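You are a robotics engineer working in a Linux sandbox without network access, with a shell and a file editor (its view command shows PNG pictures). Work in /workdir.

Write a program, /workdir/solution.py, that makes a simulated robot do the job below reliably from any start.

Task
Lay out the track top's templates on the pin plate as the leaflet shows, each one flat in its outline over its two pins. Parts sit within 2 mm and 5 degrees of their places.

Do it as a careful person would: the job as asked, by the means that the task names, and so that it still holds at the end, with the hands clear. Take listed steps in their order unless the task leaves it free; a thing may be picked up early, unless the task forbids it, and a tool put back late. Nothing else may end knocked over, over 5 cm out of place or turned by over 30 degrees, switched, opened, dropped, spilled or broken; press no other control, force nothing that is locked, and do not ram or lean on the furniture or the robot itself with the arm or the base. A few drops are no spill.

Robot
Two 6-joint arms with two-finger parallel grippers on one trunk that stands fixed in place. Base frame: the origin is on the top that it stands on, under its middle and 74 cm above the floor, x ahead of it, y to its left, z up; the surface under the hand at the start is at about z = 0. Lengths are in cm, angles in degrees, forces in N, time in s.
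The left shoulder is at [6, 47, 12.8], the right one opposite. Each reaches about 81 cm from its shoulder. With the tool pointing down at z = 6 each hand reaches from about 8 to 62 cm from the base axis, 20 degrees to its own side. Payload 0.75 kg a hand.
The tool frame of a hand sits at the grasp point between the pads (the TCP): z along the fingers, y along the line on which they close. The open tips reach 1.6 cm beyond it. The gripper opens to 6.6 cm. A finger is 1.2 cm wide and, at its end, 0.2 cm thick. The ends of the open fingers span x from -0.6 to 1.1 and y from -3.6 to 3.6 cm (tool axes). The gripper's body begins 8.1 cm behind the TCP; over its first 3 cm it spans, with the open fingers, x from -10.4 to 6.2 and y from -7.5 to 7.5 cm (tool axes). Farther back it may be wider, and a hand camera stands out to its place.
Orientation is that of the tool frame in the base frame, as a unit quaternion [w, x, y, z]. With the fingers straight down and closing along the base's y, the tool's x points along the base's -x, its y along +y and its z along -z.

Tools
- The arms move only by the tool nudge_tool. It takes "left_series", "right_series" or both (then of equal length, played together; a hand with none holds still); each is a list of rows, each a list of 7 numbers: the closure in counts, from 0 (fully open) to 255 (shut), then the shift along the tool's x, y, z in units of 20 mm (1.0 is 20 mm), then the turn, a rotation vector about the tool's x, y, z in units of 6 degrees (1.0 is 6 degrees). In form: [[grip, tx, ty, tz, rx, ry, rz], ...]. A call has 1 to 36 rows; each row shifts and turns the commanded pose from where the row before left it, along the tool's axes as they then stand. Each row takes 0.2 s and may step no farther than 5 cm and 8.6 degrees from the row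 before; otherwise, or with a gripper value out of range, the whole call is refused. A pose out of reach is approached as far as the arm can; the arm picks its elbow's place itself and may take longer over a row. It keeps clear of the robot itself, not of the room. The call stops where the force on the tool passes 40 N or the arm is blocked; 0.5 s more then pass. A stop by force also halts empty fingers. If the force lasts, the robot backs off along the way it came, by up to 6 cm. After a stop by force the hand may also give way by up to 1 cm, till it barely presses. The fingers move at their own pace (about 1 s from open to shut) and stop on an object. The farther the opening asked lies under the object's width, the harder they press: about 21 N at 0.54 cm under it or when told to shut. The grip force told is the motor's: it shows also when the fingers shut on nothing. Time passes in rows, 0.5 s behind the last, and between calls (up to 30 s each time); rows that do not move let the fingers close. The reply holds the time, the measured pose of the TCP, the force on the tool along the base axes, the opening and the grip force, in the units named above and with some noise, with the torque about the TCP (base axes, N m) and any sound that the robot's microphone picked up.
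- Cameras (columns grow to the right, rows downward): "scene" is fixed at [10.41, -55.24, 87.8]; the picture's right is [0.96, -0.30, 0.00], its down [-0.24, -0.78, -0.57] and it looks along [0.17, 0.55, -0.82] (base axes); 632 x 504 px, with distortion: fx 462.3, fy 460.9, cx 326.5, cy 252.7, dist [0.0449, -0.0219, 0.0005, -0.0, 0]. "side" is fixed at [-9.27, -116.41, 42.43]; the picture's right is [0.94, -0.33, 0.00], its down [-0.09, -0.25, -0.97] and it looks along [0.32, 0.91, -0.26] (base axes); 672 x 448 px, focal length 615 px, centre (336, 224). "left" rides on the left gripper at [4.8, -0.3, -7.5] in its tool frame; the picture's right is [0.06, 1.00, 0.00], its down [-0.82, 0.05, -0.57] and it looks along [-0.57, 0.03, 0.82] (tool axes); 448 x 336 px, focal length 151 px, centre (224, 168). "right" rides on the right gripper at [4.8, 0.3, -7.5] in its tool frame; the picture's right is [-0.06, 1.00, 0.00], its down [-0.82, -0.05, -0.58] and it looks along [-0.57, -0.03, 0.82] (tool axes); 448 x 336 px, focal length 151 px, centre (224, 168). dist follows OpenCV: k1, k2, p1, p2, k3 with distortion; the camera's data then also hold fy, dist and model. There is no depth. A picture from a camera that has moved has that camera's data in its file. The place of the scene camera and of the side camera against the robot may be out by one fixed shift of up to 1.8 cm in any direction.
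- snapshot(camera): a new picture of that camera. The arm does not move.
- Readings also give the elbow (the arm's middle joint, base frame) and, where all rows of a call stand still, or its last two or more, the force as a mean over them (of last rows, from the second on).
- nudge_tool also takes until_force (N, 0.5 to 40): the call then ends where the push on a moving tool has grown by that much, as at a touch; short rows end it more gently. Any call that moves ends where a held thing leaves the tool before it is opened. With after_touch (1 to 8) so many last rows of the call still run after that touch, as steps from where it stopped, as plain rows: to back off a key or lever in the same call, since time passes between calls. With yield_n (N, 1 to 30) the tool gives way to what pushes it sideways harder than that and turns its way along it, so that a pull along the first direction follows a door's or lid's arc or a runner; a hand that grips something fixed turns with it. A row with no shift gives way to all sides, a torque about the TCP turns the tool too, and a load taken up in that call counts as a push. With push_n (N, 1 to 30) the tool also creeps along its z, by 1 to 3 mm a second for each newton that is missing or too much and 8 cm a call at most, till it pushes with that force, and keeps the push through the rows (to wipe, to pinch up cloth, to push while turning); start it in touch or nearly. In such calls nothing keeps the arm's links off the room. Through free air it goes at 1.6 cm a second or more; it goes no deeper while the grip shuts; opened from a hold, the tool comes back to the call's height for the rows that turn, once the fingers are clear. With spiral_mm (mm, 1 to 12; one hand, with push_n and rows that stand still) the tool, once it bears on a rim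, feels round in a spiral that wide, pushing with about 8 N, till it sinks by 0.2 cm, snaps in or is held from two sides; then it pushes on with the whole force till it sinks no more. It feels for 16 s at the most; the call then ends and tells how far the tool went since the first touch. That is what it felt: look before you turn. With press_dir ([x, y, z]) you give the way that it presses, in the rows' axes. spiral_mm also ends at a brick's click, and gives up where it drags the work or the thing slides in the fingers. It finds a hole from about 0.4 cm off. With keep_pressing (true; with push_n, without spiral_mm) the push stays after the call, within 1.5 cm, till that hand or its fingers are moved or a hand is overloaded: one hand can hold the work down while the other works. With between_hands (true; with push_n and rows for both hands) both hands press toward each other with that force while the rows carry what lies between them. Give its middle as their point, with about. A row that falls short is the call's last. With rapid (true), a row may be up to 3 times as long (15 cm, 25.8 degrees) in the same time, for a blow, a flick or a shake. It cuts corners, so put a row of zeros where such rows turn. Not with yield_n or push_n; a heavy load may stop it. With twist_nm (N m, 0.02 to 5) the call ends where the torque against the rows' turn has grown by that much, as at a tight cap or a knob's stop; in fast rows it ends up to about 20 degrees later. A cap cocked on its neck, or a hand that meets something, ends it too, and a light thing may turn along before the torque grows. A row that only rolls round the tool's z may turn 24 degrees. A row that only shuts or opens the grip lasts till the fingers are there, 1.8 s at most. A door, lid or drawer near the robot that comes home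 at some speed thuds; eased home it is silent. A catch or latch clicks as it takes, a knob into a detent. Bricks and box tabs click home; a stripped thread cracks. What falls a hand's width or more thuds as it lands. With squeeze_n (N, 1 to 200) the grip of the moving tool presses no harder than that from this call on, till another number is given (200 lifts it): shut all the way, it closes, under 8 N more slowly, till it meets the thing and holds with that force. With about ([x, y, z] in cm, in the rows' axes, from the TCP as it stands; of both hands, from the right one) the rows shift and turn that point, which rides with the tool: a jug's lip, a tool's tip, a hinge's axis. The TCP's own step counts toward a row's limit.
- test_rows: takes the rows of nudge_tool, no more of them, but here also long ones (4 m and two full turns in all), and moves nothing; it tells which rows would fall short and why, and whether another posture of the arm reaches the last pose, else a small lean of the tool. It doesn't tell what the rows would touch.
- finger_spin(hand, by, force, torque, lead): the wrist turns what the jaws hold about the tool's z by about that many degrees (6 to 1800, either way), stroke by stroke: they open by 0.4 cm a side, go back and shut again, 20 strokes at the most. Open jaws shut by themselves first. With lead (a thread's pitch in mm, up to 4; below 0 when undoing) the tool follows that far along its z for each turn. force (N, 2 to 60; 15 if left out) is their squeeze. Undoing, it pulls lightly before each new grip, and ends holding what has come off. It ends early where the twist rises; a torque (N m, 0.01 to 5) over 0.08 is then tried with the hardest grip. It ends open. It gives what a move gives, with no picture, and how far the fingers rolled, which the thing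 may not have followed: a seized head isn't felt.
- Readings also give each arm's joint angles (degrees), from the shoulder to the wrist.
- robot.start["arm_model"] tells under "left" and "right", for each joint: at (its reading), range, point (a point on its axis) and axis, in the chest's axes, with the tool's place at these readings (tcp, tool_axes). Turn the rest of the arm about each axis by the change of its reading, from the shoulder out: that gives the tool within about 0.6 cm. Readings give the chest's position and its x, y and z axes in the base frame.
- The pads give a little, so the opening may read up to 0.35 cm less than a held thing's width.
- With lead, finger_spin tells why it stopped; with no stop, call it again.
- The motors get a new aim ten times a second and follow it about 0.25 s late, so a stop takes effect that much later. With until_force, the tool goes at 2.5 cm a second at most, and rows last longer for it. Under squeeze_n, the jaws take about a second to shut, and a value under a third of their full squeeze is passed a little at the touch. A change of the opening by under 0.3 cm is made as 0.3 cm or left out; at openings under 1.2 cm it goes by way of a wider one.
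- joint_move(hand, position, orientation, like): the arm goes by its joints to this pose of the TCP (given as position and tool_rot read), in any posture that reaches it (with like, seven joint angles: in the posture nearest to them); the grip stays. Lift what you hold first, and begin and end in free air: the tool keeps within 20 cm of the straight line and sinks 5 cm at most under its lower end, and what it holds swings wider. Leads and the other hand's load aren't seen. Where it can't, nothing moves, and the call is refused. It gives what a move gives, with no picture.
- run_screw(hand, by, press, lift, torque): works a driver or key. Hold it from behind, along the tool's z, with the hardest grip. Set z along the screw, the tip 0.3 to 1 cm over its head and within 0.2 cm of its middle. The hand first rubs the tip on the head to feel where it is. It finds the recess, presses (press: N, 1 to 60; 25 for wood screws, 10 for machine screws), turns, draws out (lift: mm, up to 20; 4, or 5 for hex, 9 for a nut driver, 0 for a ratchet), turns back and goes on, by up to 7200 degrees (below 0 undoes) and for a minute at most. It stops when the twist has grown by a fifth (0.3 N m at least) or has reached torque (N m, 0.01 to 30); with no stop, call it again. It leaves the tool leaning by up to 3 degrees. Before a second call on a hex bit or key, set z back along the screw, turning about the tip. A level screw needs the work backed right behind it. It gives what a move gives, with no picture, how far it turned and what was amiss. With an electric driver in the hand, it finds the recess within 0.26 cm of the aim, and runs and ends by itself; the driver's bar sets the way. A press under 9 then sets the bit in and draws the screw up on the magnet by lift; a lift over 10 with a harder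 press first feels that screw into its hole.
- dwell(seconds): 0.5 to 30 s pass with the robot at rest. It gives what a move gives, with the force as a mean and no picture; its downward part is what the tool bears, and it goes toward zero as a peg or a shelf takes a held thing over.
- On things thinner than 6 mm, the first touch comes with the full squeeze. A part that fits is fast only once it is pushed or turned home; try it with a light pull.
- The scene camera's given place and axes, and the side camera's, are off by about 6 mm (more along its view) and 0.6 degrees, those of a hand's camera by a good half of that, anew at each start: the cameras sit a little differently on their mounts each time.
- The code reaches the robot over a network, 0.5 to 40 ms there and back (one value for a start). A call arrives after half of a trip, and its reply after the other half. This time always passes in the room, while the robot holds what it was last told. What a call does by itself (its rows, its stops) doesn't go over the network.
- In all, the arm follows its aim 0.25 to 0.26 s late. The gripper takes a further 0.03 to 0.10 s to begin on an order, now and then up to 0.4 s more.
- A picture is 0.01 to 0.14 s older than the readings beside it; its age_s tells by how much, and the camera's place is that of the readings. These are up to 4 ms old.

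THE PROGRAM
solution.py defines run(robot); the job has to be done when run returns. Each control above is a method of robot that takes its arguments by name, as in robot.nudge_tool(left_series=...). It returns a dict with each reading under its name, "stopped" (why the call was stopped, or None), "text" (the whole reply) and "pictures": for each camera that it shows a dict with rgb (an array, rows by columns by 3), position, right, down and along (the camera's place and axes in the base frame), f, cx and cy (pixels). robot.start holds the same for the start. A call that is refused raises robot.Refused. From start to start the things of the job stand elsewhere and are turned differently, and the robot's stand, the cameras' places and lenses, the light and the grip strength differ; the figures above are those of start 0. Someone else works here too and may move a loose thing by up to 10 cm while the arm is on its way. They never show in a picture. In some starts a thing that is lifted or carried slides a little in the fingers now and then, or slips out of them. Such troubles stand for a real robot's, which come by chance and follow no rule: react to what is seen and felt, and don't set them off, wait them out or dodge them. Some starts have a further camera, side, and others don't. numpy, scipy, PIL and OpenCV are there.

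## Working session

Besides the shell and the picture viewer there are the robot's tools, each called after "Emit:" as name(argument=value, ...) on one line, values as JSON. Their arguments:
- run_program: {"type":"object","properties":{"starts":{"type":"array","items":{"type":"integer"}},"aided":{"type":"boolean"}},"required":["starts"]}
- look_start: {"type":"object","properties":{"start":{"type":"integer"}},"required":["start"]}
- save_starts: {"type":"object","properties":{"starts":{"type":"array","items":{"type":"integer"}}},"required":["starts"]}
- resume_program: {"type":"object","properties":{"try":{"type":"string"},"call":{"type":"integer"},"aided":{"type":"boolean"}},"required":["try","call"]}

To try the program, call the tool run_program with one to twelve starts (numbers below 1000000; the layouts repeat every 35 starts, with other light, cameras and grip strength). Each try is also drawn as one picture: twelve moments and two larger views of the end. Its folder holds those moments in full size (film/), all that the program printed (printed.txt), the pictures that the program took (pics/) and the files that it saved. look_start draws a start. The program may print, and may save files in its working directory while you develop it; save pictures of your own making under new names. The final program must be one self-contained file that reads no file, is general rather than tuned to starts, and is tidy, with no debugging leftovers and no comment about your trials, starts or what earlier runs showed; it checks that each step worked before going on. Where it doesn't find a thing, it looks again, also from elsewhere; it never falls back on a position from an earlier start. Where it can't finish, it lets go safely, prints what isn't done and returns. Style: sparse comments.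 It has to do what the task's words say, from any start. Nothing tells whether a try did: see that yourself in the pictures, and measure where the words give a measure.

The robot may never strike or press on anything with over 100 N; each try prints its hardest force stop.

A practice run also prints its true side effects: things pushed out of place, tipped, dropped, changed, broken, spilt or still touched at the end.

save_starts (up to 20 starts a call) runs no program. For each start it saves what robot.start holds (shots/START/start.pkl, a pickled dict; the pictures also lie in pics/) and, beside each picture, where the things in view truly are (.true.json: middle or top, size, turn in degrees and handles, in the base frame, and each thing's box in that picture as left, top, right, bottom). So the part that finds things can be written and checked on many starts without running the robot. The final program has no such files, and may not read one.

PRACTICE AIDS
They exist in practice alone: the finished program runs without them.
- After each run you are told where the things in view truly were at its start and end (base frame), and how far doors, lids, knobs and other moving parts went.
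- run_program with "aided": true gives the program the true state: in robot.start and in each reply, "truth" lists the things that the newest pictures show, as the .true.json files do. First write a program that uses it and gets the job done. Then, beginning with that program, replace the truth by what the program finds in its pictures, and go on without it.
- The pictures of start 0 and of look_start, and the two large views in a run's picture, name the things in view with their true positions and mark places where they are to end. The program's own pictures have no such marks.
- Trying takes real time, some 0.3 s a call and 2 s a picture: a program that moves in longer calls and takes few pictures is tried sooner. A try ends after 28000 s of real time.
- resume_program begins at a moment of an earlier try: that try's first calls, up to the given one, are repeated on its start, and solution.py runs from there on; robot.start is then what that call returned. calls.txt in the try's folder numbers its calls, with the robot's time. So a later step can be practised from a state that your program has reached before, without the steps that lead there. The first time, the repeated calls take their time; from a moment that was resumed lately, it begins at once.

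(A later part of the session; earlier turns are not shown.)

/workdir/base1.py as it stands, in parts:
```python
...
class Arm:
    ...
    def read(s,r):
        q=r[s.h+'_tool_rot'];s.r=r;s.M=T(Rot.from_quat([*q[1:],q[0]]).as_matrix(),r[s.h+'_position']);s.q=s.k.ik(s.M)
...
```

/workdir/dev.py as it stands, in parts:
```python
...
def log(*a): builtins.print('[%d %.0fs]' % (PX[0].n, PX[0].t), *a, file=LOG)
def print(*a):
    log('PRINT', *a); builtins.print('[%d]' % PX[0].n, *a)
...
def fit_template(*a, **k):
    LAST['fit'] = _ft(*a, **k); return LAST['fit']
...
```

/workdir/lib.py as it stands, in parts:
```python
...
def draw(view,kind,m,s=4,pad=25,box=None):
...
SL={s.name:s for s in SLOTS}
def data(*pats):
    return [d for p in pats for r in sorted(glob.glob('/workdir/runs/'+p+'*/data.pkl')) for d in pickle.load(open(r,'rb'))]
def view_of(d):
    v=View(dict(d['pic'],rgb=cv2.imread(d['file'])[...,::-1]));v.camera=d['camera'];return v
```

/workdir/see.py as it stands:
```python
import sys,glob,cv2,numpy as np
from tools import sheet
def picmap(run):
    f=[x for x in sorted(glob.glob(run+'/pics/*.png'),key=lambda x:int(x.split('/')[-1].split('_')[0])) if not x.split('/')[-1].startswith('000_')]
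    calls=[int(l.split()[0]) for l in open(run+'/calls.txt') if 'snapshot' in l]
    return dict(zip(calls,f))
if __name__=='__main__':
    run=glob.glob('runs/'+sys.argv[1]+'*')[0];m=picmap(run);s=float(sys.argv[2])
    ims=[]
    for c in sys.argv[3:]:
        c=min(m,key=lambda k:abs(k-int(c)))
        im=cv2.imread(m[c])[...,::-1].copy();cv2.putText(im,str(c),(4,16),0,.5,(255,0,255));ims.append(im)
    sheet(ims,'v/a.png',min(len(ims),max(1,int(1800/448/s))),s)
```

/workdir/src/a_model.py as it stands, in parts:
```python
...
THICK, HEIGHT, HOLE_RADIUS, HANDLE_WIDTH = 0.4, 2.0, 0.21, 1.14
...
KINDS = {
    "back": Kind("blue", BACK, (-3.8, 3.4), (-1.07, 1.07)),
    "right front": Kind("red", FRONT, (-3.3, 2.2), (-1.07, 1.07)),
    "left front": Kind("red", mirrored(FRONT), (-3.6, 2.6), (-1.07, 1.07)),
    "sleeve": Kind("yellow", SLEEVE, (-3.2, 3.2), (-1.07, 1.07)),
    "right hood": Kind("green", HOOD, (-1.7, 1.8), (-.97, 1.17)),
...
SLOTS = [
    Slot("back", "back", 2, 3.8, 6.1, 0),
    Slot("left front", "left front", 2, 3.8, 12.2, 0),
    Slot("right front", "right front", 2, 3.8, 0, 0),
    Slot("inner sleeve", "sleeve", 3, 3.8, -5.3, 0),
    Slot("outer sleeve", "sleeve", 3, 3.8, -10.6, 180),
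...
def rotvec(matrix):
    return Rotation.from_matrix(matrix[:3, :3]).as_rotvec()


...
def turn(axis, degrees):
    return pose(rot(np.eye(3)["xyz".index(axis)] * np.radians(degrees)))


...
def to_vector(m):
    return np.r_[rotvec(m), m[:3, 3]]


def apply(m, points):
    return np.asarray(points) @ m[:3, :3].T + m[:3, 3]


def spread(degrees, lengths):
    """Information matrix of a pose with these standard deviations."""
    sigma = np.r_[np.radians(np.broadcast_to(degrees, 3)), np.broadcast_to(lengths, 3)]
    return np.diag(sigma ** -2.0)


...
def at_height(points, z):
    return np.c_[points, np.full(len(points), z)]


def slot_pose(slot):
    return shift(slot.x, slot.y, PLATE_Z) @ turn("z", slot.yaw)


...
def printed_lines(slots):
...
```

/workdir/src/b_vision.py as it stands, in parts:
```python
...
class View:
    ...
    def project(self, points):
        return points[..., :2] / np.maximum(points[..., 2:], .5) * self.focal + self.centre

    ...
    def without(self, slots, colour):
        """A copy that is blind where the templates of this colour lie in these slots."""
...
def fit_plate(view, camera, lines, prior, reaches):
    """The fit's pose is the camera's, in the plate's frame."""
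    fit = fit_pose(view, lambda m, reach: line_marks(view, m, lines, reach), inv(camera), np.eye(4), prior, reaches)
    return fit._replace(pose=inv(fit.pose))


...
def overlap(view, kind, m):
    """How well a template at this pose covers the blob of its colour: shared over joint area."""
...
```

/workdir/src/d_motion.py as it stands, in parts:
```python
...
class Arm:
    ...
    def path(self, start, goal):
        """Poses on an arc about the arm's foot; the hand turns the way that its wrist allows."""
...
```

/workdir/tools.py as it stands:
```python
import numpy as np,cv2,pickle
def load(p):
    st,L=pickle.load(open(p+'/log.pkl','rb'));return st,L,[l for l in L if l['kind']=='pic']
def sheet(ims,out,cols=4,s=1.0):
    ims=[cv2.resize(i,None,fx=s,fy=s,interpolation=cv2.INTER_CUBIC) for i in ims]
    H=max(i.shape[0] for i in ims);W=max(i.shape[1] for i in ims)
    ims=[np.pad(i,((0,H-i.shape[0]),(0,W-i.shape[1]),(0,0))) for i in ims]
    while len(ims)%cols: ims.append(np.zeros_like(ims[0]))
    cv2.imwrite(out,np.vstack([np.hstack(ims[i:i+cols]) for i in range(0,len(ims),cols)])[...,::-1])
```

```bash
cd /workdir; python3 see.py 010_start13 2 431 433 440 442 444; tail -25 runs/010_start13/calls.txt | cut -c1-160
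```

```text
423 488.9 s snapshot
424 490.3 s nudge_tool
425 492.0 s nudge_tool
426 492.0 s snapshot
427 493.8 s nudge_tool
428 495.7 s nudge_tool
429 495.7 s snapshot
430 501.9 s nudge_tool
431 501.9 s snapshot
432 502.9 s nudge_tool
433 502.9 s snapshot
434 503.7 s nudge_tool
435 504.4 s nudge_tool
436 505.1 s nudge_tool
437 506.2 s nudge_tool
438 506.9 s nudge_tool
439 508.3 s nudge_tool
440 508.3 s snapshot
441 512.5 s nudge_tool
442 512.5 s snapshot
443 514.4 s nudge_tool
444 514.4 s snapshot
445 516.3 s nudge_tool
446 517.0 s joint_move
447 519.9 s nudge_tool
```

View /workdir/v/a.png

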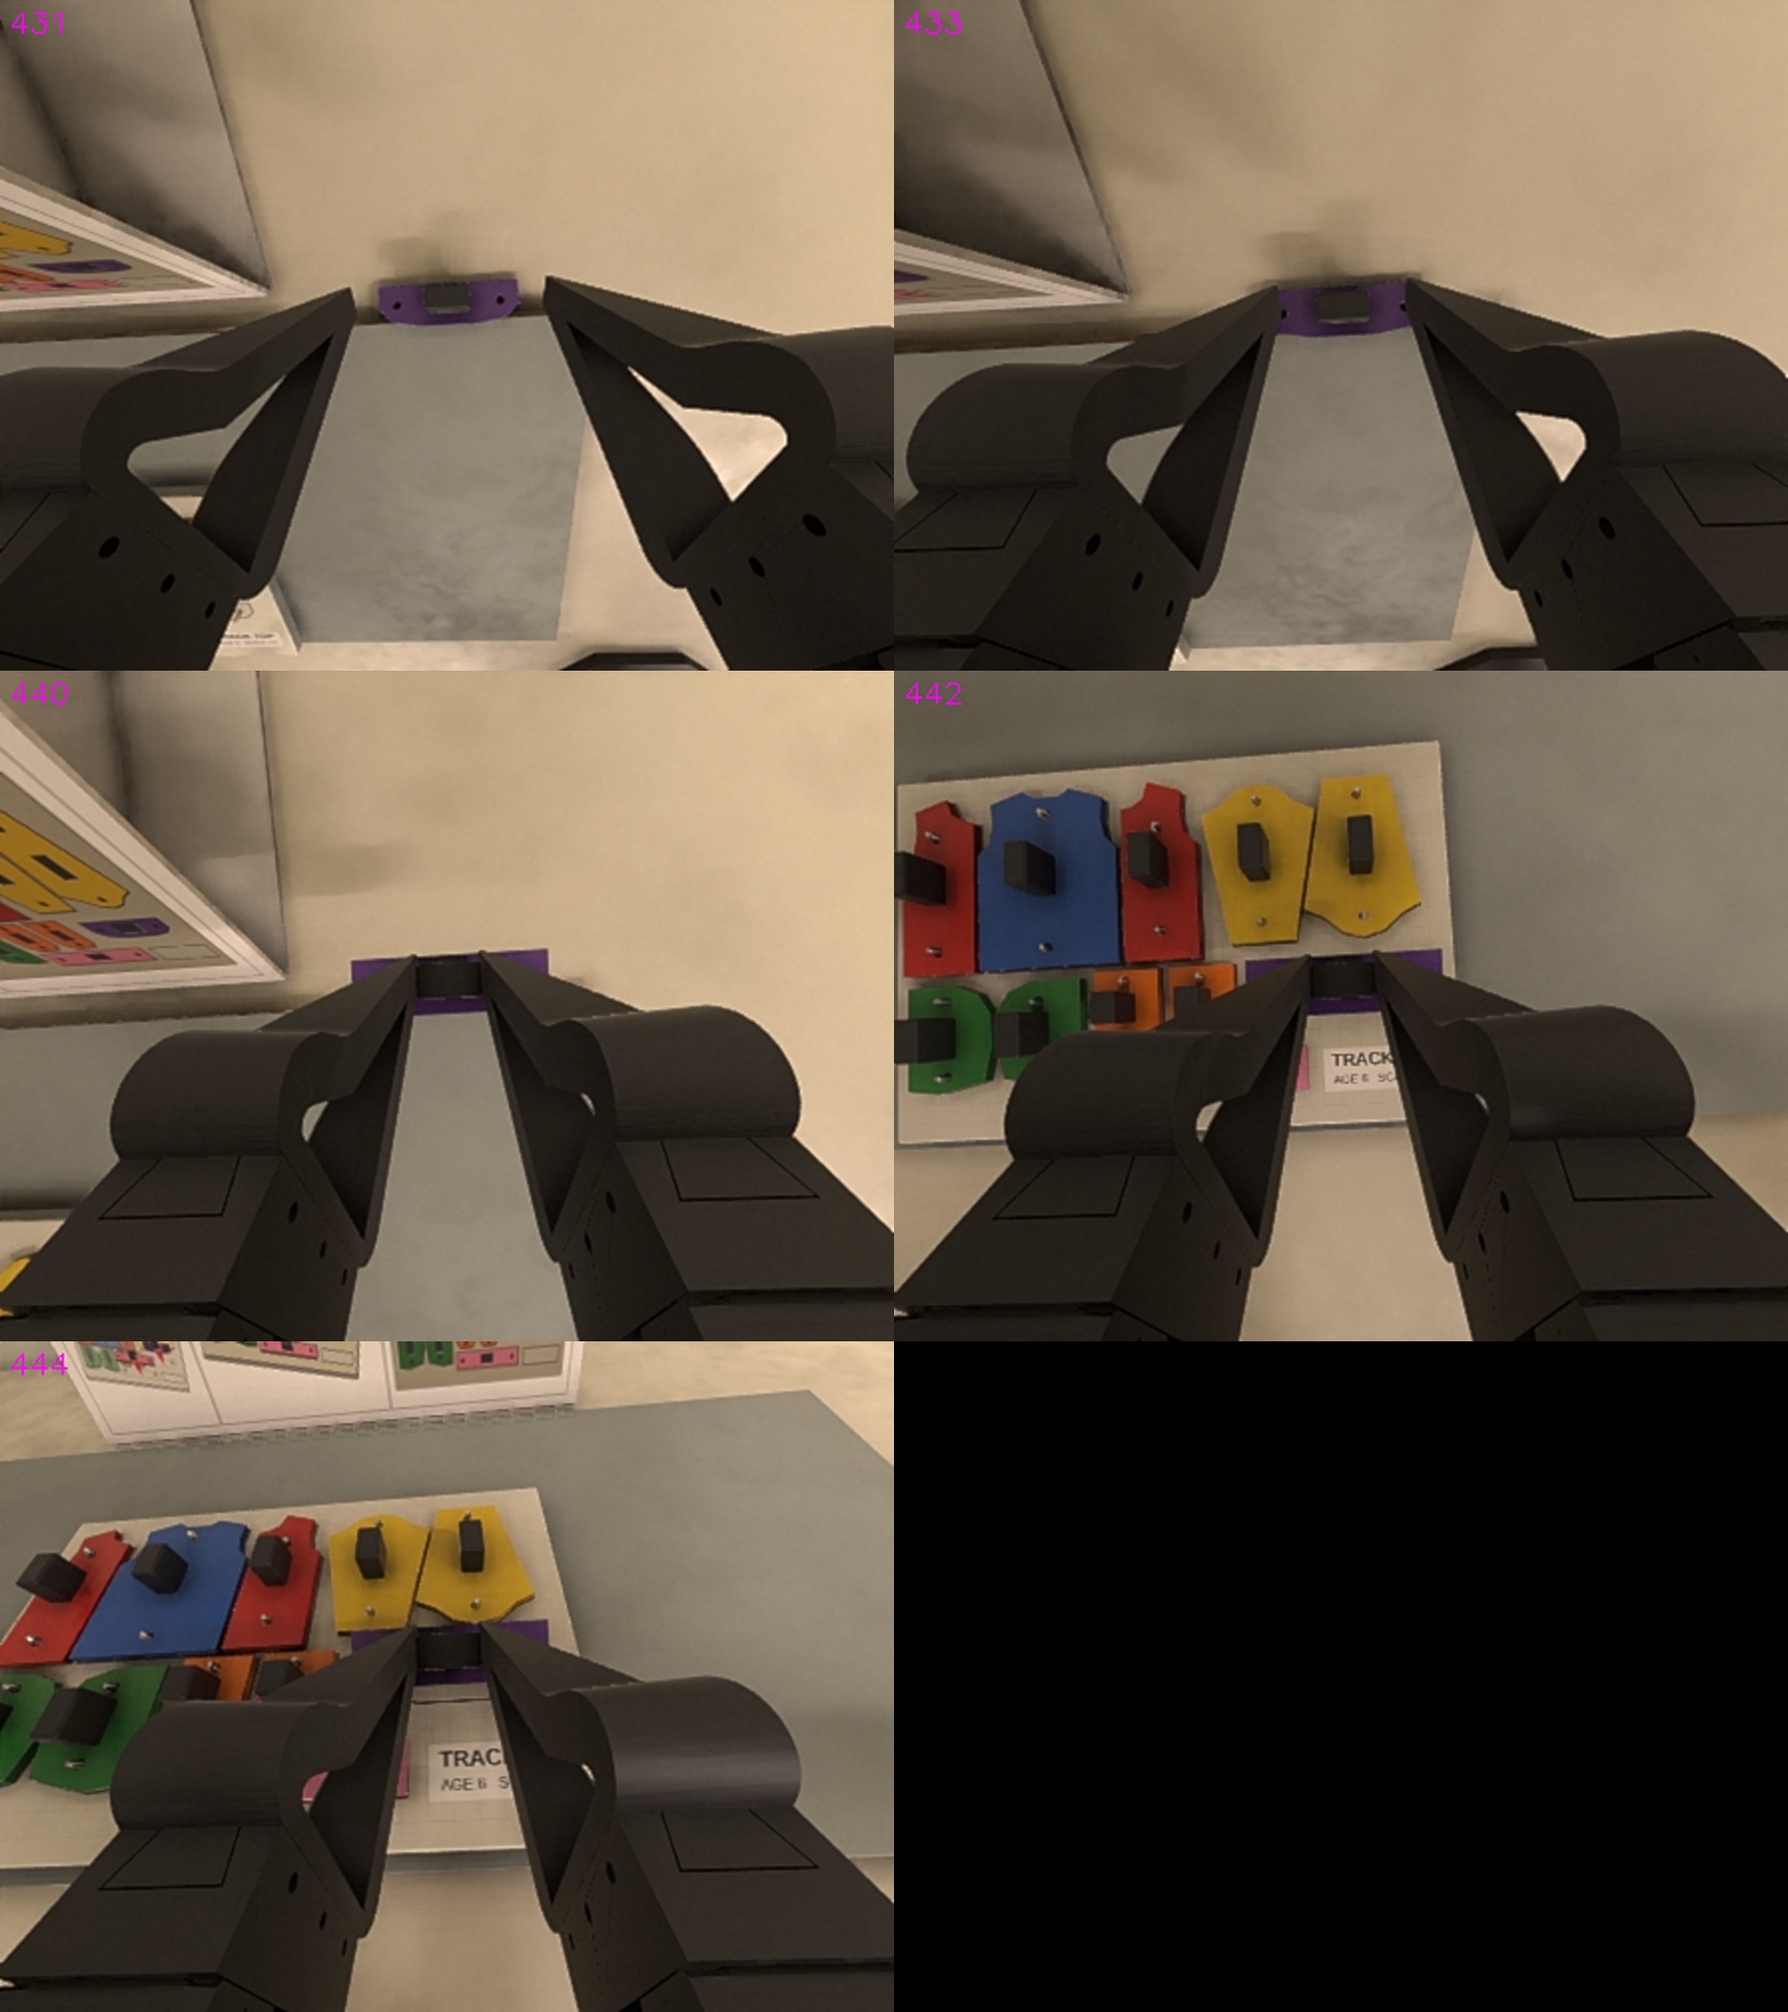

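```bash
cd /workdir; for r in runs/009_* runs/010_*; do echo $r; python3 - $r <<'E'
import sys,re,os
f=sys.argv[1]+'/log.txt'
if not os.path.exists(f): f=sys.argv[1]+'/printed.txt'
L=open(f).read().split('\n')
prev=None
for l in L:
    m=re.search(r'slid (\S+) (\S+) fit',l)
    if m and (float(m[1])>.45 or float(m[2])>3.5): print('   ',l[:190])
    if ' plan ' in l:
        k=l.split(' plan ')[1].split(' [')[0]; p=[float(x) for x in re.search(r'plan [a-z ]+\[([^\]]+)\]',l)[1].split()]
        if prev and prev[0]==k and prev[2] and 1.5<((p[0]-prev[1][0])**2+(p[1]-prev[1][1])**2)**.5<12: print('   MOVED',l[:100],prev[1])
        prev=(k,p,True)
    if 'picked' in l: prev=None
E
done
```

```text
runs/009_start0
    [400 406s]   aim -0.1 at [-0.04 -0.04 -0.01] [0.9 5.1 0.1] miss 0.06 slid 0.45 5.6 fit 34 0.79 0.72 corr [ 0.  0. -0.] F [-1.5, -0.4, 6.3]
runs/009_start1
runs/009_start2
   MOVED [342 354s] plan pocket [ 10.68 -33.19   1.11] yaw -82.4 tilt 1.0 73 -> 0.00 right gyaw 0 lean 0 seco [8.77, -34.08, 1.11]
   MOVED [344 354s] plan pocket [ 14.67 -31.28   1.02] yaw -87.3 tilt 0.2 75 -> 0.00 right gyaw 0 lean 0 seco [10.68, -33.19, 1.11]
runs/009_start3
   MOVED [46 78s] plan back [-18.78  26.41  -0.03] yaw -104.9 tilt 1.7 122 -> 0.19 left gyaw 0 lean 10 back [-12.15, 22.73, 0.87]
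runs/010_start11
    [338 330s]   aim 0.4 at [0.1  0.02 0.08] [  0.  -12.3  -1.1] miss 0.14 slid 0.34 12.2 fit 20 0.57 0.43 corr [-0.03 -0.01 -0.  ] F [0.3, 0.3, 1.5]
runs/010_start13
    [290 300s]   meas slid 0.29 13.3 fit 27 0.77 0.52
    [440 508s]   meas slid 0.71 6.9 fit 24 0.83 0.59
    [442 512s]   aim 3.7 at [-0.22  0.23  3.85] [24.   0.3 -0.3] miss 0.33 slid 0.31 23.8 fit 25 0.74 0.59 corr [0. 0. 0.] F [-1.3, -5.7, -0.2]
    [444 514s]   aim 2.2 at [ 0.03 -0.1   2.56] [17.9  1.  -1.6] miss 0.17 slid 0.39 17.4 fit 22 0.88 0.47 corr [0. 0. 0.] F [1.0, 1.4, 1.3]
runs/010_start18
    [332 332s]   aim 0.4 at [0.14 0.02 0.2 ] [ 0.2 -9.3 -1. ] miss 0.16 slid 0.27 9.5 fit 28 0.78 0.58 corr [ 0.01 -0.05 -0.01] F [1.5, 1.9, 2.3]
runs/010_start32
    [371 387s]   aim -0.1 at [0.05 0.08 0.33] [-0.8 -6.7  0. ] miss 0.10 slid 0.32 6.3 fit 26 0.79 0.63 corr [-0.03 -0.04 -0.01] F [-0.4, -0.2, 10.6]
    [373 388s]   aim -0.5 at [-0.04 -0.1  -0.03] [-0.6  5.8 -0. ] miss 0.12 slid 0.49 6.7 fit 31 0.84 0.67 corr [-0.06 -0.01 -0.  ] F [-6.6, 11.8, 13.9]
runs/010_start33
   MOVED [46 82s] plan back [-4.41 27.38  0.95] yaw 170.0 tilt 0.5 111 -> 0.00 left gyaw 0 lean 0 back [-2.22, 21.83, 1.04]
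runs/010_start4
    [85 122s]   meas slid 0.52 0.2 fit 79 0.94 0.87
runs/010_start5
runs/010_start6
    [85 114s]   meas slid 0.46 0.9 fit 66 0.99 0.90
    [135 164s]   aim 3.7 at [0.15 0.07 2.74] [0.5 0.4 0.3] miss 0.17 slid 0.49 0.4 fit 77 0.95 0.89 corr [-0.01  0.03 -0.  ] F [-4.8, 8.6, -1.7]
    [190 222s]   aim 3.7 at [0.18 0.1  2.75] [ 0.3 -1.5  0.6] miss 0.22 slid 0.47 1.6 fit 58 0.98 0.87 corr [-0.01  0.01 -0.03] F [5.2, -10.9, 0.3]
    [377 386s]   meas slid 0.30 21.2 fit 29 0.59 0.53
    [383 393s]   aim 1.5 at [0.1  0.36 1.08] [10.9 -0.9 -0. ] miss 0.38 slid 0.34 11.0 fit 32 0.64 0.54 corr [ 0.  0. -0.] F [0.2, 1.4, 1.0]Traceback (most recent call last):
  File "<stdin>", line 10, in <module>
TypeError: 'NoneType' object is not subscriptable
```

```bash
cd /workdir; time python3 replay.py 010; nproc; free -g
```

```text
runs/010_start11 179
runs/010_start13 168
runs/010_start18 171
runs/010_start32 169
runs/010_start33 172
runs/010_start4 161
runs/010_start5 163
runs/010_start6 155
2
               total        used        free      shared  buff/cache   available
Mem:               3           0           3           0           0           3
Swap:              0           0           0the right arm was stopped: stopped in row 12 (right hand): the force on the tool passed its limit at 40 N (the readings are from after the stop); the commanded pose is now the measured one

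real	3m0.550s
user	2m57.526s
sys	0m2.562s
```

```bash
cd /workdir; cat tools.py; cat > t6.py <<'E'
from lib import *
import sys
cases=[('010_start11',338),('010_start13',290),('010_start13',440),('010_start18',332),('010_start32',371),('010_start6',377),('010_start6',383),('010_start4',425)]
ims=[]
for r,c in cases:
    D=[d for d in data(r) if d['tag']=='held' and d['run'].endswith(r)]
    d=min(D,key=lambda d:abs(d['call']-c))
    v=view_of(d).without([SL[n] for n in d['laid']],KINDS[d['kind']].colour)
    f=fit_template(v,d['kind'],d['start'],spread(.4,.04),(3,2,1.5),True)
    print(r,d['call'],d['kind'],f.inliers,f.share,overlap(v,d['kind'],f.pose))
    a=draw(v,d['kind'],f.pose,s=4,pad=14)
    v.rgb=np.dstack([v.masks[KINDS[d['kind']].colour],v.dark*.5,v.dark*.5]).astype(np.float32)
    im=np.clip(v.rgb*170,0,255).astype(np.uint8)
    o=v.project(apply(f.pose,at_height(KINDS[d['kind']].outline,THICK)))
    lo=np.clip(o.min(0)-14,0,v.size-20).astype(int);hi=np.clip(o.max(0)+14,lo+10,v.size).astype(int)
    b=cv2.resize(im[lo[1]:hi[1],lo[0]:hi[0]],None,fx=4,fy=4,interpolation=cv2.INTER_NEAREST)
    ims.append(np.hstack([a,b]) if a.shape[0]>a.shape[1]*.7 else np.vstack([a,b]))
H=max(i.shape[0] for i in ims);W=max(i.shape[1] for i in ims)
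sheet([np.pad(i,((0,H-i.shape[0]),(0,W-i.shape[1]),(0,0))) for i in ims],'v/a.png',3,1)
E
python3 t6.py
```

```text
import numpy as np,cv2,pickle
def load(p):
    st,L=pickle.load(open(p+'/log.pkl','rb'));return st,L,[l for l in L if l['kind']=='pic']
def sheet(ims,out,cols=4,s=1.0):
    ims=[cv2.resize(i,None,fx=s,fy=s,interpolation=cv2.INTER_CUBIC) for i in ims]
    H=max(i.shape[0] for i in ims);W=max(i.shape[1] for i in ims)
    ims=[np.pad(i,((0,H-i.shape[0]),(0,W-i.shape[1]),(0,0))) for i in ims]
    while len(ims)%cols: ims.append(np.zeros_like(ims[0]))
    cv2.imwrite(out,np.vstack([np.hstack(ims[i:i+cols]) for i in range(0,len(ims),cols)])[...,::-1])
010_start11 338 pocket 18 0.5142857142857142 (np.float64(0.762120232708468), 1179)
010_start13 290 pocket 30 0.7142857142857143 (np.float64(0.666191155492154), 934)
010_start13 440 collar 17 0.4473684210526316 (np.float64(0.5528364849833148), 497)
010_start18 332 pocket 25 0.6944444444444444 (np.float64(0.7557510148849798), 1117)
010_start32 371 pocket 24 0.7058823529411765 (np.float64(0.8072131147540984), 1231)
010_start6 377 collar 30 0.6122448979591837 (np.float64(0.7927332782824112), 960)
010_start6 383 collar 30 0.6 (np.float64(0.8341369334619093), 865)
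010_start4 424 collar 48 0.96 (np.float64(0.893461362597165), 1954)
```

View /workdir/v/a.png

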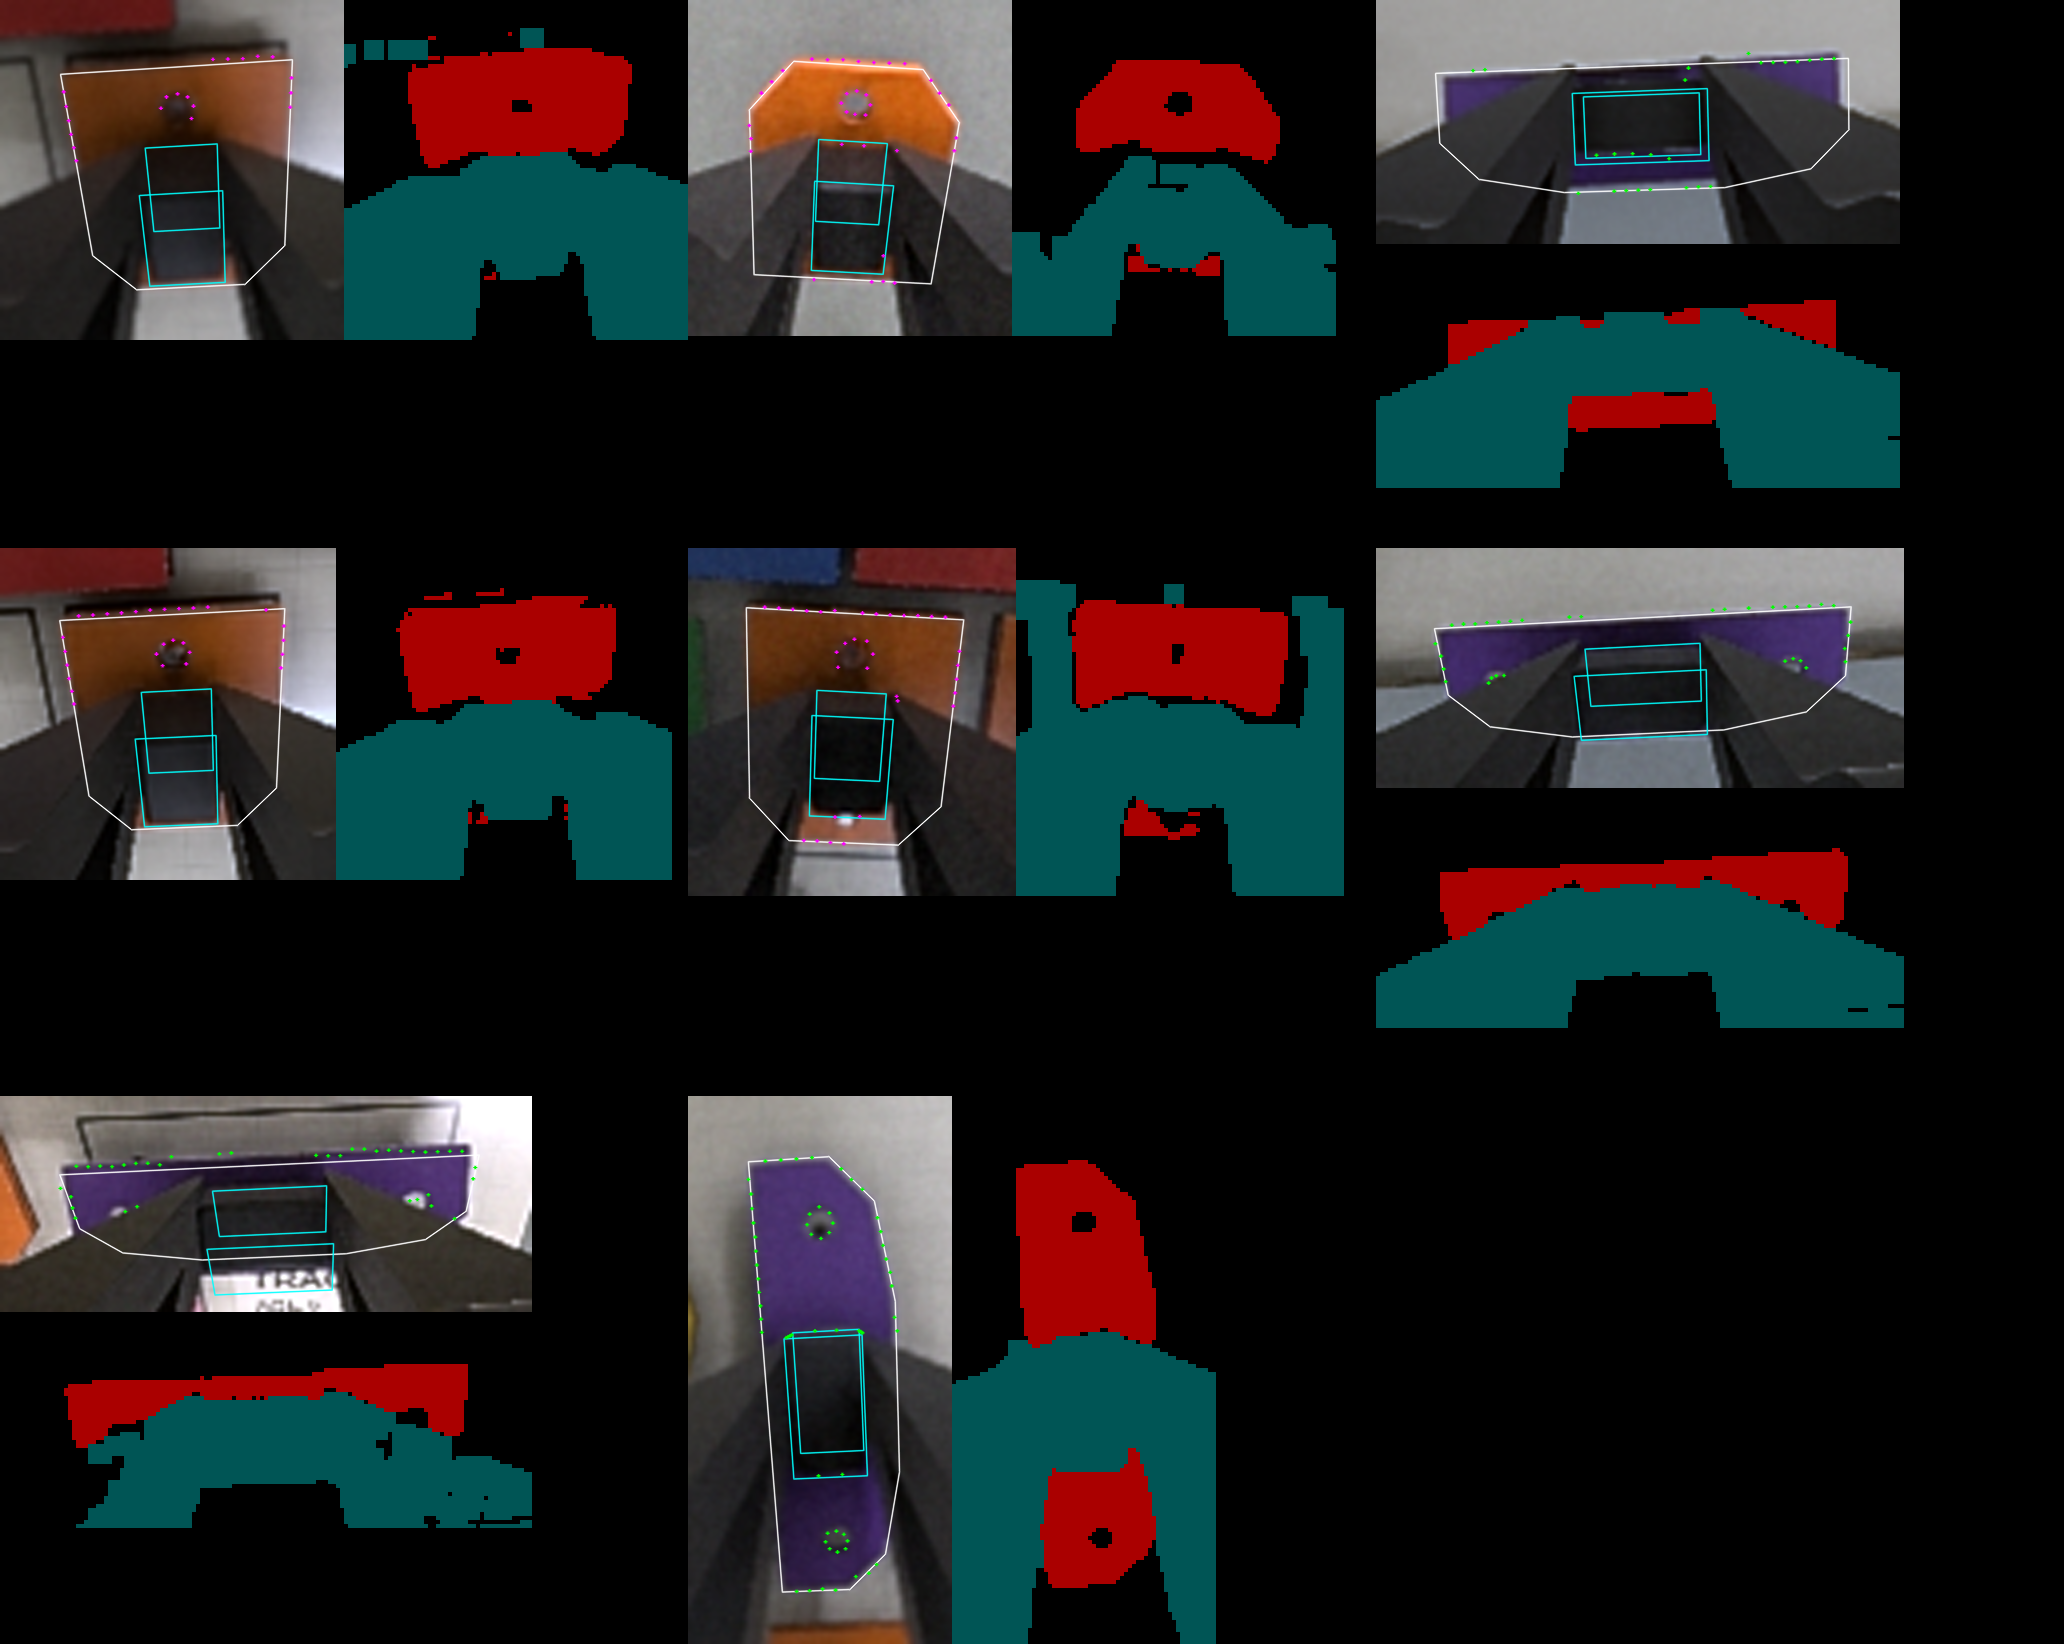

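```bash
cd /workdir; cat > t7.py <<'E'
from lib import *
import sys
for run in sorted(glob.glob('runs/'+sys.argv[1]+'*')):
    rec=pickle.load(open(run+'/rec.pkl','rb'))
    D=[d for d in pickle.load(open(run+'/data.pkl','rb')) if d['tag']=='held']
    if run.endswith('11'): print(D[0]['truth'][:3] if isinstance(D[0]['truth'],list) else D[0]['truth'])
    prev=None
    for d in D:
        v=d['pic'];R=np.array([v['right'],v['down'],v['along']]).T;p=np.array(v['position'])
        T=d['truth'];T=T['things'] if isinstance(T,dict) else T
        k=d['kind'].split()[-1] if d['kind']!='hem band' else 'hem'
        c=[t for t in T if k in t['name']]
        if not c: continue
        pos=lambda t:np.array(t.get('middle',t.get('top')))
        t=min(c,key=lambda t:norm(pos(t)-p-10*R[:,2]))
        rel=R.T@(pos(t)-p)
        if prev is not None and prev[0]==t['name'] and norm(rel-prev[1])>.3: print(run,d['call'],t['name'],'moved in base axes',R@(rel-prev[1]),{k:v for k,v in t.items() if k not in('name','box','handles','size')})
        prev=(t['name'],rel)
E
python3 t7.py 010 | cut -c1-600 | head -40
```

```text
[{'name': 'back template', 'centre': [20.9, 25.0, 6.8], 'size': [7.6, 9.6, 2.0], 'yaw': -3.0, 'tilt': 1, 'foot_top_z': [5.7, 7.9]}, {'name': 'left front template', 'centre': [22.2, -20.7, 1.9], 'size': [4.0, 9.6, 2.0], 'yaw': -95.0, 'tilt': 0, 'foot_top_z': [0.9, 2.9]}, {'name': 'right front template', 'centre': [19.8, 38.7, 1.9], 'size': [4.0, 9.6, 2.0], 'yaw': 36.0, 'tilt': 0, 'foot_top_z': [0.9, 2.9]}]Traceback (most recent call last):
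  File "/workdir/t7.py", line 15, in <module>
    t=min(c,key=lambda t:norm(pos(t)-p-10*R[:,2]))
  File "/workdir/t7.py", line 15, in <lambda>
    t=min(c,key=lambda t:norm(pos(t)-p-10*R[:,2]))
                              ~~~~~~^~
TypeError: unsupported operand type(s) for -: 'NoneType' and 'float'
```

```bash
cd /workdir; sed -i "s/t.get('middle',t.get('top'))/t['centre']/; /endswith('11')/d" t7.py; python3 t7.py 010 | cut -c1-260 | head -40
```

```text
runs/010_start11 89 left front template moved in base axes [-0.54 -0.18  0.  ] {'centre': [10.4, -9.7, 6.9], 'yaw': -135.0, 'tilt': 0, 'foot_top_z': [5.9, 7.9]}
runs/010_start11 109 left front template moved in base axes [ 0.34 -0.36 -0.62] {'centre': [10.6, -9.6, 6.5], 'yaw': -134.0, 'tilt': 0, 'foot_top_z': [5.5, 7.5]}
runs/010_start11 187 sleeve template moved in base axes [-0.01 -0.06 -0.68] {'centre': [29.7, -4.7, 5.8], 'yaw': -90.0, 'tilt': 1, 'foot_top_z': [4.7, 7.0]}
runs/010_start11 217 sleeve template moved in base axes [-0.25  0.34  0.71] {'centre': [19.1, -29.4, 6.6], 'yaw': 63.0, 'tilt': 0, 'foot_top_z': [5.6, 7.7]}
runs/010_start11 254 left hood template moved in base axes [-0.66  0.19  0.11] {'centre': [10.8, 10.4, 6.6], 'yaw': -135.0, 'tilt': 1, 'foot_top_z': [5.6, 7.7]}
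runs/010_start11 273 left hood template moved in base axes [ 0.51 -0.6  -0.14] {'centre': [10.5, 10.5, 6.5], 'yaw': -135.0, 'tilt': 0, 'foot_top_z': [5.4, 7.5]}
runs/010_start11 330 pocket template moved in base axes [-0.44  0.7   0.01] {'centre': [22.9, -1.4, 6.7], 'yaw': -90.0, 'tilt': 1, 'foot_top_z': [5.7, 7.8]}
runs/010_start11 358 pocket template moved in base axes [ 0.53 -0.16 -0.14] {'centre': [43.3, 39.5, 7.1], 'yaw': 119.0, 'tilt': 2, 'foot_top_z': [6.0, 8.2]}
runs/010_start11 360 pocket template moved in base axes [-0.06 -0.14 -0.28] {'centre': [22.6, 2.8, 6.3], 'yaw': -90.0, 'tilt': 2, 'foot_top_z': [5.2, 7.4]}
runs/010_start11 441 collar template moved in base axes [-0.49  0.41  0.  ] {'centre': [23.3, -8.5, 6.7], 'yaw': -180.0, 'tilt': 1, 'foot_top_z': [5.7, 7.7]}
runs/010_start13 85 left front template moved in base axes [ 0.06  0.35 -0.05] {'centre': [14.4, 0.4, 6.5], 'yaw': -90.0, 'tilt': 1, 'foot_top_z': [5.5, 7.6]}
runs/010_start13 104 left front template moved in base axes [-0.33 -0.85  0.49] {'centre': [14.5, 0.4, 6.8], 'yaw': -90.0, 'tilt': 1, 'foot_top_z': [5.7, 7.8]}
runs/010_start13 106 left front template moved in base axes [ 0.19  0.2  -0.17] {'centre': [34.5, 12.8, 6.5], 'yaw': -90.0, 'tilt': 1, 'foot_top_z': [5.5, 7.6]}
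runs/010_start13 133 right front template moved in base axes [-0.14 -0.92 -0.02] {'centre': [34.6, 0.7, 6.4], 'yaw': -90.0, 'tilt': 0, 'foot_top_z': [5.4, 7.4]}
runs/010_start13 186 sleeve template moved in base axes [-0.57 -0.93 -0.47] {'centre': [22.2, -36.1, 6.7], 'yaw': -90.0, 'tilt': 0, 'foot_top_z': [5.7, 7.7]}
runs/010_start13 188 sleeve template moved in base axes [ 0.1  -0.11  0.28] {'centre': [34.6, -10.2, 6.6], 'yaw': 90.0, 'tilt': 0, 'foot_top_z': [5.6, 7.6]}
runs/010_start13 236 left hood template moved in base axes [-0.09 -0.86  0.37] {'centre': [16.4, 0.3, 6.8], 'yaw': -90.0, 'tilt': 1, 'foot_top_z': [5.7, 7.8]}
runs/010_start13 238 left hood template moved in base axes [ 0.22  0.18 -0.15] {'centre': [26.4, 12.2, 6.6], 'yaw': -90.0, 'tilt': 1, 'foot_top_z': [5.6, 7.7]}
runs/010_start13 265 right hood template moved in base axes [-0.1  -0.49  0.18] {'centre': [26.5, 7.5, 6.8], 'yaw': -90.0, 'tilt': 1, 'foot_top_z': [5.7, 7.8]}
runs/010_start13 292 pocket template moved in base axes [-0.12 -0.54  0.25] {'centre': [27.4, 2.7, 6.9], 'yaw': -90.0, 'tilt': 12, 'foot_top_z': [5.5, 8.3]}
runs/010_start13 330 pocket template moved in base axes [-0.24  0.7  -0.55] {'centre': [42.9, -35.8, 6.8], 'yaw': -57.0, 'tilt': 1, 'foot_top_z': [5.8, 7.9]}
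runs/010_start18 57 back template moved in base axes [-0.6   0.55 -0.  ] {'centre': [34.8, 6.6, 6.6], 'yaw': -90.0, 'tilt': 1, 'foot_top_z': [5.6, 7.7]}
runs/010_start18 104 left front template moved in base axes [ 0.28 -0.75  0.36] {'centre': [17.3, 0.5, 6.9], 'yaw': 180.0, 'tilt': 0, 'foot_top_z': [5.9, 7.9]}
runs/010_start18 106 left front template moved in base axes [ 0.05  0.36 -0.12] {'centre': [34.6, 12.6, 6.7], 'yaw': -90.0, 'tilt': 0, 'foot_top_z': [5.6, 7.7]}
runs/010_start18 157 right front template moved in base axes [-0.37 -0.19 -0.1 ] {'centre': [34.7, 0.6, 6.6], 'yaw': -90.0, 'tilt': 0, 'foot_top_z': [5.6, 7.6]}
runs/010_start18 216 sleeve template moved in base axes [-0.43  0.55 -0.07] {'centre': [27.5, -37.7, 6.4], 'yaw': -94.0, 'tilt': 0, 'foot_top_z': [5.4, 7.5]}
runs/010_start18 218 sleeve template moved in base axes [-0.48 -0.5   0.06] {'centre': [34.9, -10.1, 6.6], 'yaw': 90.0, 'tilt': 0, 'foot_top_z': [5.6, 7.7]}
runs/010_start18 274 left hood template moved in base axes [-0.08 -1.29  0.  ] {'centre': [16.4, 0.2, 6.6], 'yaw': -90.0, 'tilt': 1, 'foot_top_z': [5.5, 7.6]}
runs/010_start18 293 left hood template moved in base axes [-0.43  1.11  0.27] {'centre': [16.4, 0.1, 7.1], 'yaw': -90.0, 'tilt': 1, 'foot_top_z': [6.1, 8.1]}
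runs/010_start18 324 pocket template moved in base axes [-0.26 -0.67  0.05] {'centre': [27.6, -1.4, 6.6], 'yaw': -90.0, 'tilt': 1, 'foot_top_z': [5.6, 7.6]}
runs/010_start18 350 pocket template moved in base axes [ 0.41 -0.13 -0.37] {'centre': [50.5, 34.2, 6.3], 'yaw': -15.0, 'tilt': 1, 'foot_top_z': [5.3, 7.3]}
runs/010_start18 352 pocket template moved in base axes [-0.31  0.07  0.32] {'centre': [27.4, 2.3, 6.7], 'yaw': -90.0, 'tilt': 1, 'foot_top_z': [5.6, 7.7]}
runs/010_start18 427 collar template moved in base axes [-0.41 -0.5  -0.01] {'centre': [28.1, -8.4, 6.8], 'yaw': 180.0, 'tilt': 1, 'foot_top_z': [5.7, 7.8]}
runs/010_start32 116 left front template moved in base axes [-0.35  0.23  0.16] {'centre': [14.7, 5.4, 7.0], 'yaw': -90.0, 'tilt': 0, 'foot_top_z': [6.0, 8.0]}
runs/010_start32 216 sleeve template moved in base axes [ 0.36 -0.74 -0.08] {'centre': [34.8, -5.2, 6.5], 'yaw': 90.0, 'tilt': 1, 'foot_top_z': [5.5, 7.6]}
runs/010_start32 277 left hood template moved in base axes [ 0.44 -0.85 -0.1 ] {'centre': [16.4, 5.6, 6.3], 'yaw': 90.0, 'tilt': 1, 'foot_top_z': [5.2, 7.3]}
runs/010_start32 296 left hood template moved in base axes [-0.24  0.42  0.56] {'centre': [16.5, 5.6, 7.0], 'yaw': 90.0, 'tilt': 0, 'foot_top_z': [5.9, 8.0]}
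runs/010_start32 358 pocket template moved in base axes [-0.11 -0.53  0.03] {'centre': [50.8, 35.9, 6.8], 'yaw': -127.0, 'tilt': 0, 'foot_top_z': [5.8, 7.8]}
runs/010_start32 428 collar template moved in base axes [ 0.24 -0.49  0.12] {'centre': [27.9, -3.8, 6.3], 'yaw': 180.0, 'tilt': 1, 'foot_top_z': [5.3, 7.4]}
runs/010_start33 59 back template moved in base axes [ 0.83  2.4  -0.15] {'centre': [34.9, 6.6, 6.2], 'yaw': -90.0, 'tilt': 0, 'foot_top_z': [5.2, 7.3]}
```

```bash
cd /workdir; cat > t7.py <<'E'
from lib import *
import sys
for run in sorted(glob.glob('runs/'+sys.argv[1]+'*')):
    D=[d for d in pickle.load(open(run+'/data.pkl','rb')) if d['tag']=='held']
    for a,b in zip(D,D[1:]):
        if b['call']-a['call']<=4 and a['kind']==b['kind']:
            e=to_vector(inv(a['start'])@b['start'])
            if norm(e[3:])>.27 and np.degrees(norm(e[:3]))<5: print(run[5:],a['call'],a['kind'],e[3:],np.degrees(e[:3]).round(1),'z',(a['camera']@a['start'])[2,3].round(1))
E
python3 t7.py 010 | cut -c1-260 | head -40
```

```text
010_start11 111 left front [-0.1   0.12 -0.35] [ 0.  -0.3  0.1] z 5.6
010_start11 187 sleeve [ 0.04 -0.02 -0.4 ] [ 0.1 -1.5  0.1] z 5.3
010_start33 59 back [-0.12 -0.12 -0.23] [-0.2 -0.1  0.4] z 5.5
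010_start33 252 left hood [-0.17  0.17 -0.21] [0.2 2.8 0.1] z 6.3
010_start4 399 hem band [0.08 0.02 0.45] [ 0.  -0.4  0.1] z 2.8
010_start4 401 hem band [-0.16 -0.03 -0.72] [-0.   0.5 -0.2] z 2.6
010_start6 135 right front [ 0.08  0.02 -0.44] [0.1 0.2 0.4] z 5.3
010_start6 190 sleeve [ 0.12 -0.05 -0.44] [-0.4 -1.5  0.3] z 5.3
```

```bash
cd /workdir; cat > ep.py <<'E'
from lib import *
def episodes(*pats):
    out=[]
    for p in pats:
      for r in sorted(glob.glob('/workdir/runs/'+p+'*/data.pkl')):
        cur=[]
        for d in pickle.load(open(r,'rb')):
            if d['tag']=='held': cur.append(d)
            elif d['tag']=='laid' and cur: out.append((cur,d));cur=[]
            elif d['tag']=='sight': cur=[]
    return out
def located(d,v):
    f=fit_plate(v,v.camera,printed_lines([s for s in SLOTS if s.name not in d['laid']]),spread(.12,.04),(2.5,2,1.5))
    return f.pose if f.inliers>=25 and f.share>.5 else v.camera
def blind(d): return view_of(d).without([SL[n] for n in d['laid']],KINDS[d['kind']].colour)
E
cat > t8.py <<'E'
from ep import *
import collections
R=collections.defaultdict(list)
for held,laid in episodes('010'):
    kind=held[0]['kind'];slot=SL[laid['slot']]
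    if held[0]['args'][0]==0: continue
    C=located(held[-1],view_of(held[-1]))
    T=min([slot_pose(slot)@turn('z',a) for a in(0,180)],key=lambda t:norm(rotvec(inv(t)@C@held[-1]['start'])))
    s=''
    for i in (0,1,2,-4):
        d=held[i];v=blind(d)
        f=fit_template(v,kind,held[0]['start'],spread((1,2,1),(.2,.15,.35)),(5,4,3,2,1.5,1.5),True)
        e=to_vector(inv(T)@C@f.pose);R[kind,i].append(np.r_[e[3:],np.degrees(e[:3]),f.share*overlap(v,kind,f.pose)[0]])
for (k,i),v in R.items():
    v=np.array(v);print('%-12s'%k,'%2d'%i,len(v),np.median(v,0),'sd',v.std(0))
E
python3 t8.py
```

```text
back          0 8 [ 0.02  0.01  0.03 -0.7  -0.18  0.01  0.87] sd [0.03 0.02 0.09 0.44 1.07 0.45 0.03]
back          1 8 [ 0.    0.    0.04 -0.01 -0.04  0.06  0.89] sd [0.04 0.02 0.04 0.35 1.05 0.28 0.04]
back          2 8 [0.   0.   0.03 0.07 0.   0.06 0.89] sd [0.04 0.02 0.03 0.44 1.05 0.25 0.04]
back         -4 8 [-0.02  0.01  0.03 -0.06 -0.04  0.    0.89] sd [0.04 0.03 0.02 0.38 0.2  0.15 0.04]
left front    0 8 [-0.02  0.02  0.    0.14 -0.34  0.01  0.9 ] sd [0.04 0.04 0.13 0.61 0.51 0.17 0.02]
left front    1 8 [-0.02  0.02  0.01 -0.05 -0.31 -0.04  0.88] sd [0.04 0.04 0.05 0.39 0.59 0.14 0.05]
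left front    2 8 [-0.02  0.02  0.01 -0.09 -0.2   0.    0.86] sd [0.04 0.03 0.05 0.43 0.69 0.12 0.05]
left front   -4 8 [-0.02  0.01  0.02  0.16 -0.1  -0.01  0.87] sd [0.04 0.04 0.05 0.36 0.31 0.12 0.05]
right front   0 8 [ 0.04  0.01 -0.01 -0.28 -0.17 -0.07  0.91] sd [0.03 0.03 0.24 0.33 0.32 0.18 0.02]
right front   1 8 [ 0.04  0.01 -0.01 -0.19 -0.24 -0.02  0.89] sd [0.04 0.04 0.06 0.15 0.23 0.07 0.04]
right front   2 8 [ 0.03  0.01 -0.01 -0.14 -0.2  -0.04  0.91] sd [0.03 0.04 0.06 0.24 0.11 0.11 0.02]
right front  -4 8 [ 0.03  0.01 -0.   -0.21 -0.11 -0.01  0.9 ] sd [0.03 0.04 0.06 0.17 0.14 0.11 0.04]
sleeve        0 16 [-0.01 -0.    0.02  0.03  0.07 -0.11  0.89] sd [0.05 0.04 0.17 0.29 0.47 0.22 0.06]
sleeve        1 16 [-0.01  0.01  0.03  0.    0.06 -0.04  0.84] sd [0.04 0.04 0.02 0.22 0.24 0.17 0.06]
sleeve        2 16 [-0.01  0.    0.03 -0.03  0.09 -0.03  0.83] sd [0.04 0.04 0.02 0.21 0.23 0.17 0.05]
sleeve       -4 16 [-0.01  0.    0.02 -0.01  0.02 -0.    0.84] sd [0.04 0.04 0.02 0.25 0.17 0.16 0.06]
left hood     0 8 [-0.04 -0.04  0.01  0.02  0.05  0.01  0.81] sd [0.03 0.03 0.05 0.39 0.31 0.3  0.03]
left hood     1 8 [-0.04 -0.05  0.03 -0.09  0.05 -0.18  0.84] sd [0.03 0.03 0.05 0.44 0.48 0.2  0.04]
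left hood     2 8 [-0.04 -0.04  0.04 -0.16  0.01 -0.16  0.84] sd [0.03 0.03 0.04 0.17 0.25 0.15 0.07]
left hood    -4 8 [-0.04 -0.04  0.02 -0.14  0.14 -0.04  0.87] sd [0.03 0.03 0.03 0.37 0.21 0.15 0.06]
right hood    0 8 [ 0.02  0.02  0.02 -0.16 -0.16  0.04  0.86] sd [0.03 0.04 0.03 0.19 0.44 0.57 0.03]
right hood    1 8 [ 0.02  0.02  0.02 -0.19 -0.06  0.09  0.86] sd [0.03 0.04 0.05 0.11 0.31 0.26 0.14]
right hood    2 8 [ 0.01  0.02  0.01 -0.29 -0.01 -0.13  0.85] sd [0.03 0.04 0.05 0.3  0.41 0.23 0.14]
right hood   -4 8 [ 0.02  0.02  0.02 -0.13 -0.06 -0.03  0.89] sd [0.03 0.03 0.02 0.08 0.24 0.19 0.14]
pocket        0 15 [ 0.01 -0.03  0.13  0.05 -0.01  0.15  0.7 ] sd [0.04 0.04 0.1  0.27 5.43 0.44 0.09]
pocket        1 15 [ 0.02 -0.03  0.07 -0.03 -0.08 -0.11  0.76] sd [0.05 0.04 0.11 0.23 5.01 0.3  0.06]
pocket        2 15 [ 0.02 -0.03  0.09  0.06 -0.33 -0.13  0.77] sd [0.05 0.04 0.1  0.22 5.64 0.41 0.06]
pocket       -4 15 [ 0.03 -0.03  0.11  0.04 -0.39 -0.11  0.76] sd [0.03 0.04 0.12 0.19 5.11 0.32 0.06]
hem band      0 6 [-0.01 -0.02 -0.01  0.09 -0.08  0.03  0.89] sd [0.07 0.08 0.08 0.43 1.24 0.21 0.06]
hem band      1 6 [-0.   -0.02 -0.02 -0.23 -0.08  0.06  0.89] sd [0.07 0.08 0.09 0.4  1.18 0.19 0.03]
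hem band      2 6 [-0.   -0.03 -0.03 -0.04 -0.22  0.07  0.89] sd [0.07 0.08 0.08 0.41 1.21 0.16 0.03]
hem band     -4 6 [-0.02 -0.02 -0.01  0.05 -0.13  0.03  0.89] sd [0.05 0.08 0.07 0.3  0.47 0.17 0.04]
collar        0 5 [-0.03 -0.    0.06  0.23  0.86  0.    0.73] sd [0.06 0.04 0.05 0.33 0.76 0.16 0.06]
collar        1 5 [-0.05  0.01  0.05 -0.1   0.22 -0.06  0.76] sd [0.07 0.04 0.07 0.28 0.88 0.25 0.02]
collar        2 5 [-0.04  0.01  0.02 -0.09 -0.03  0.01  0.78] sd [0.06 0.04 0.04 0.24 0.21 0.13 0.04]
collar       -4 5 [-0.04  0.    0.    0.03  0.09  0.03  0.83] sd [0.06 0.04 0.04 0.34 0.23 0.25 0.03]
```

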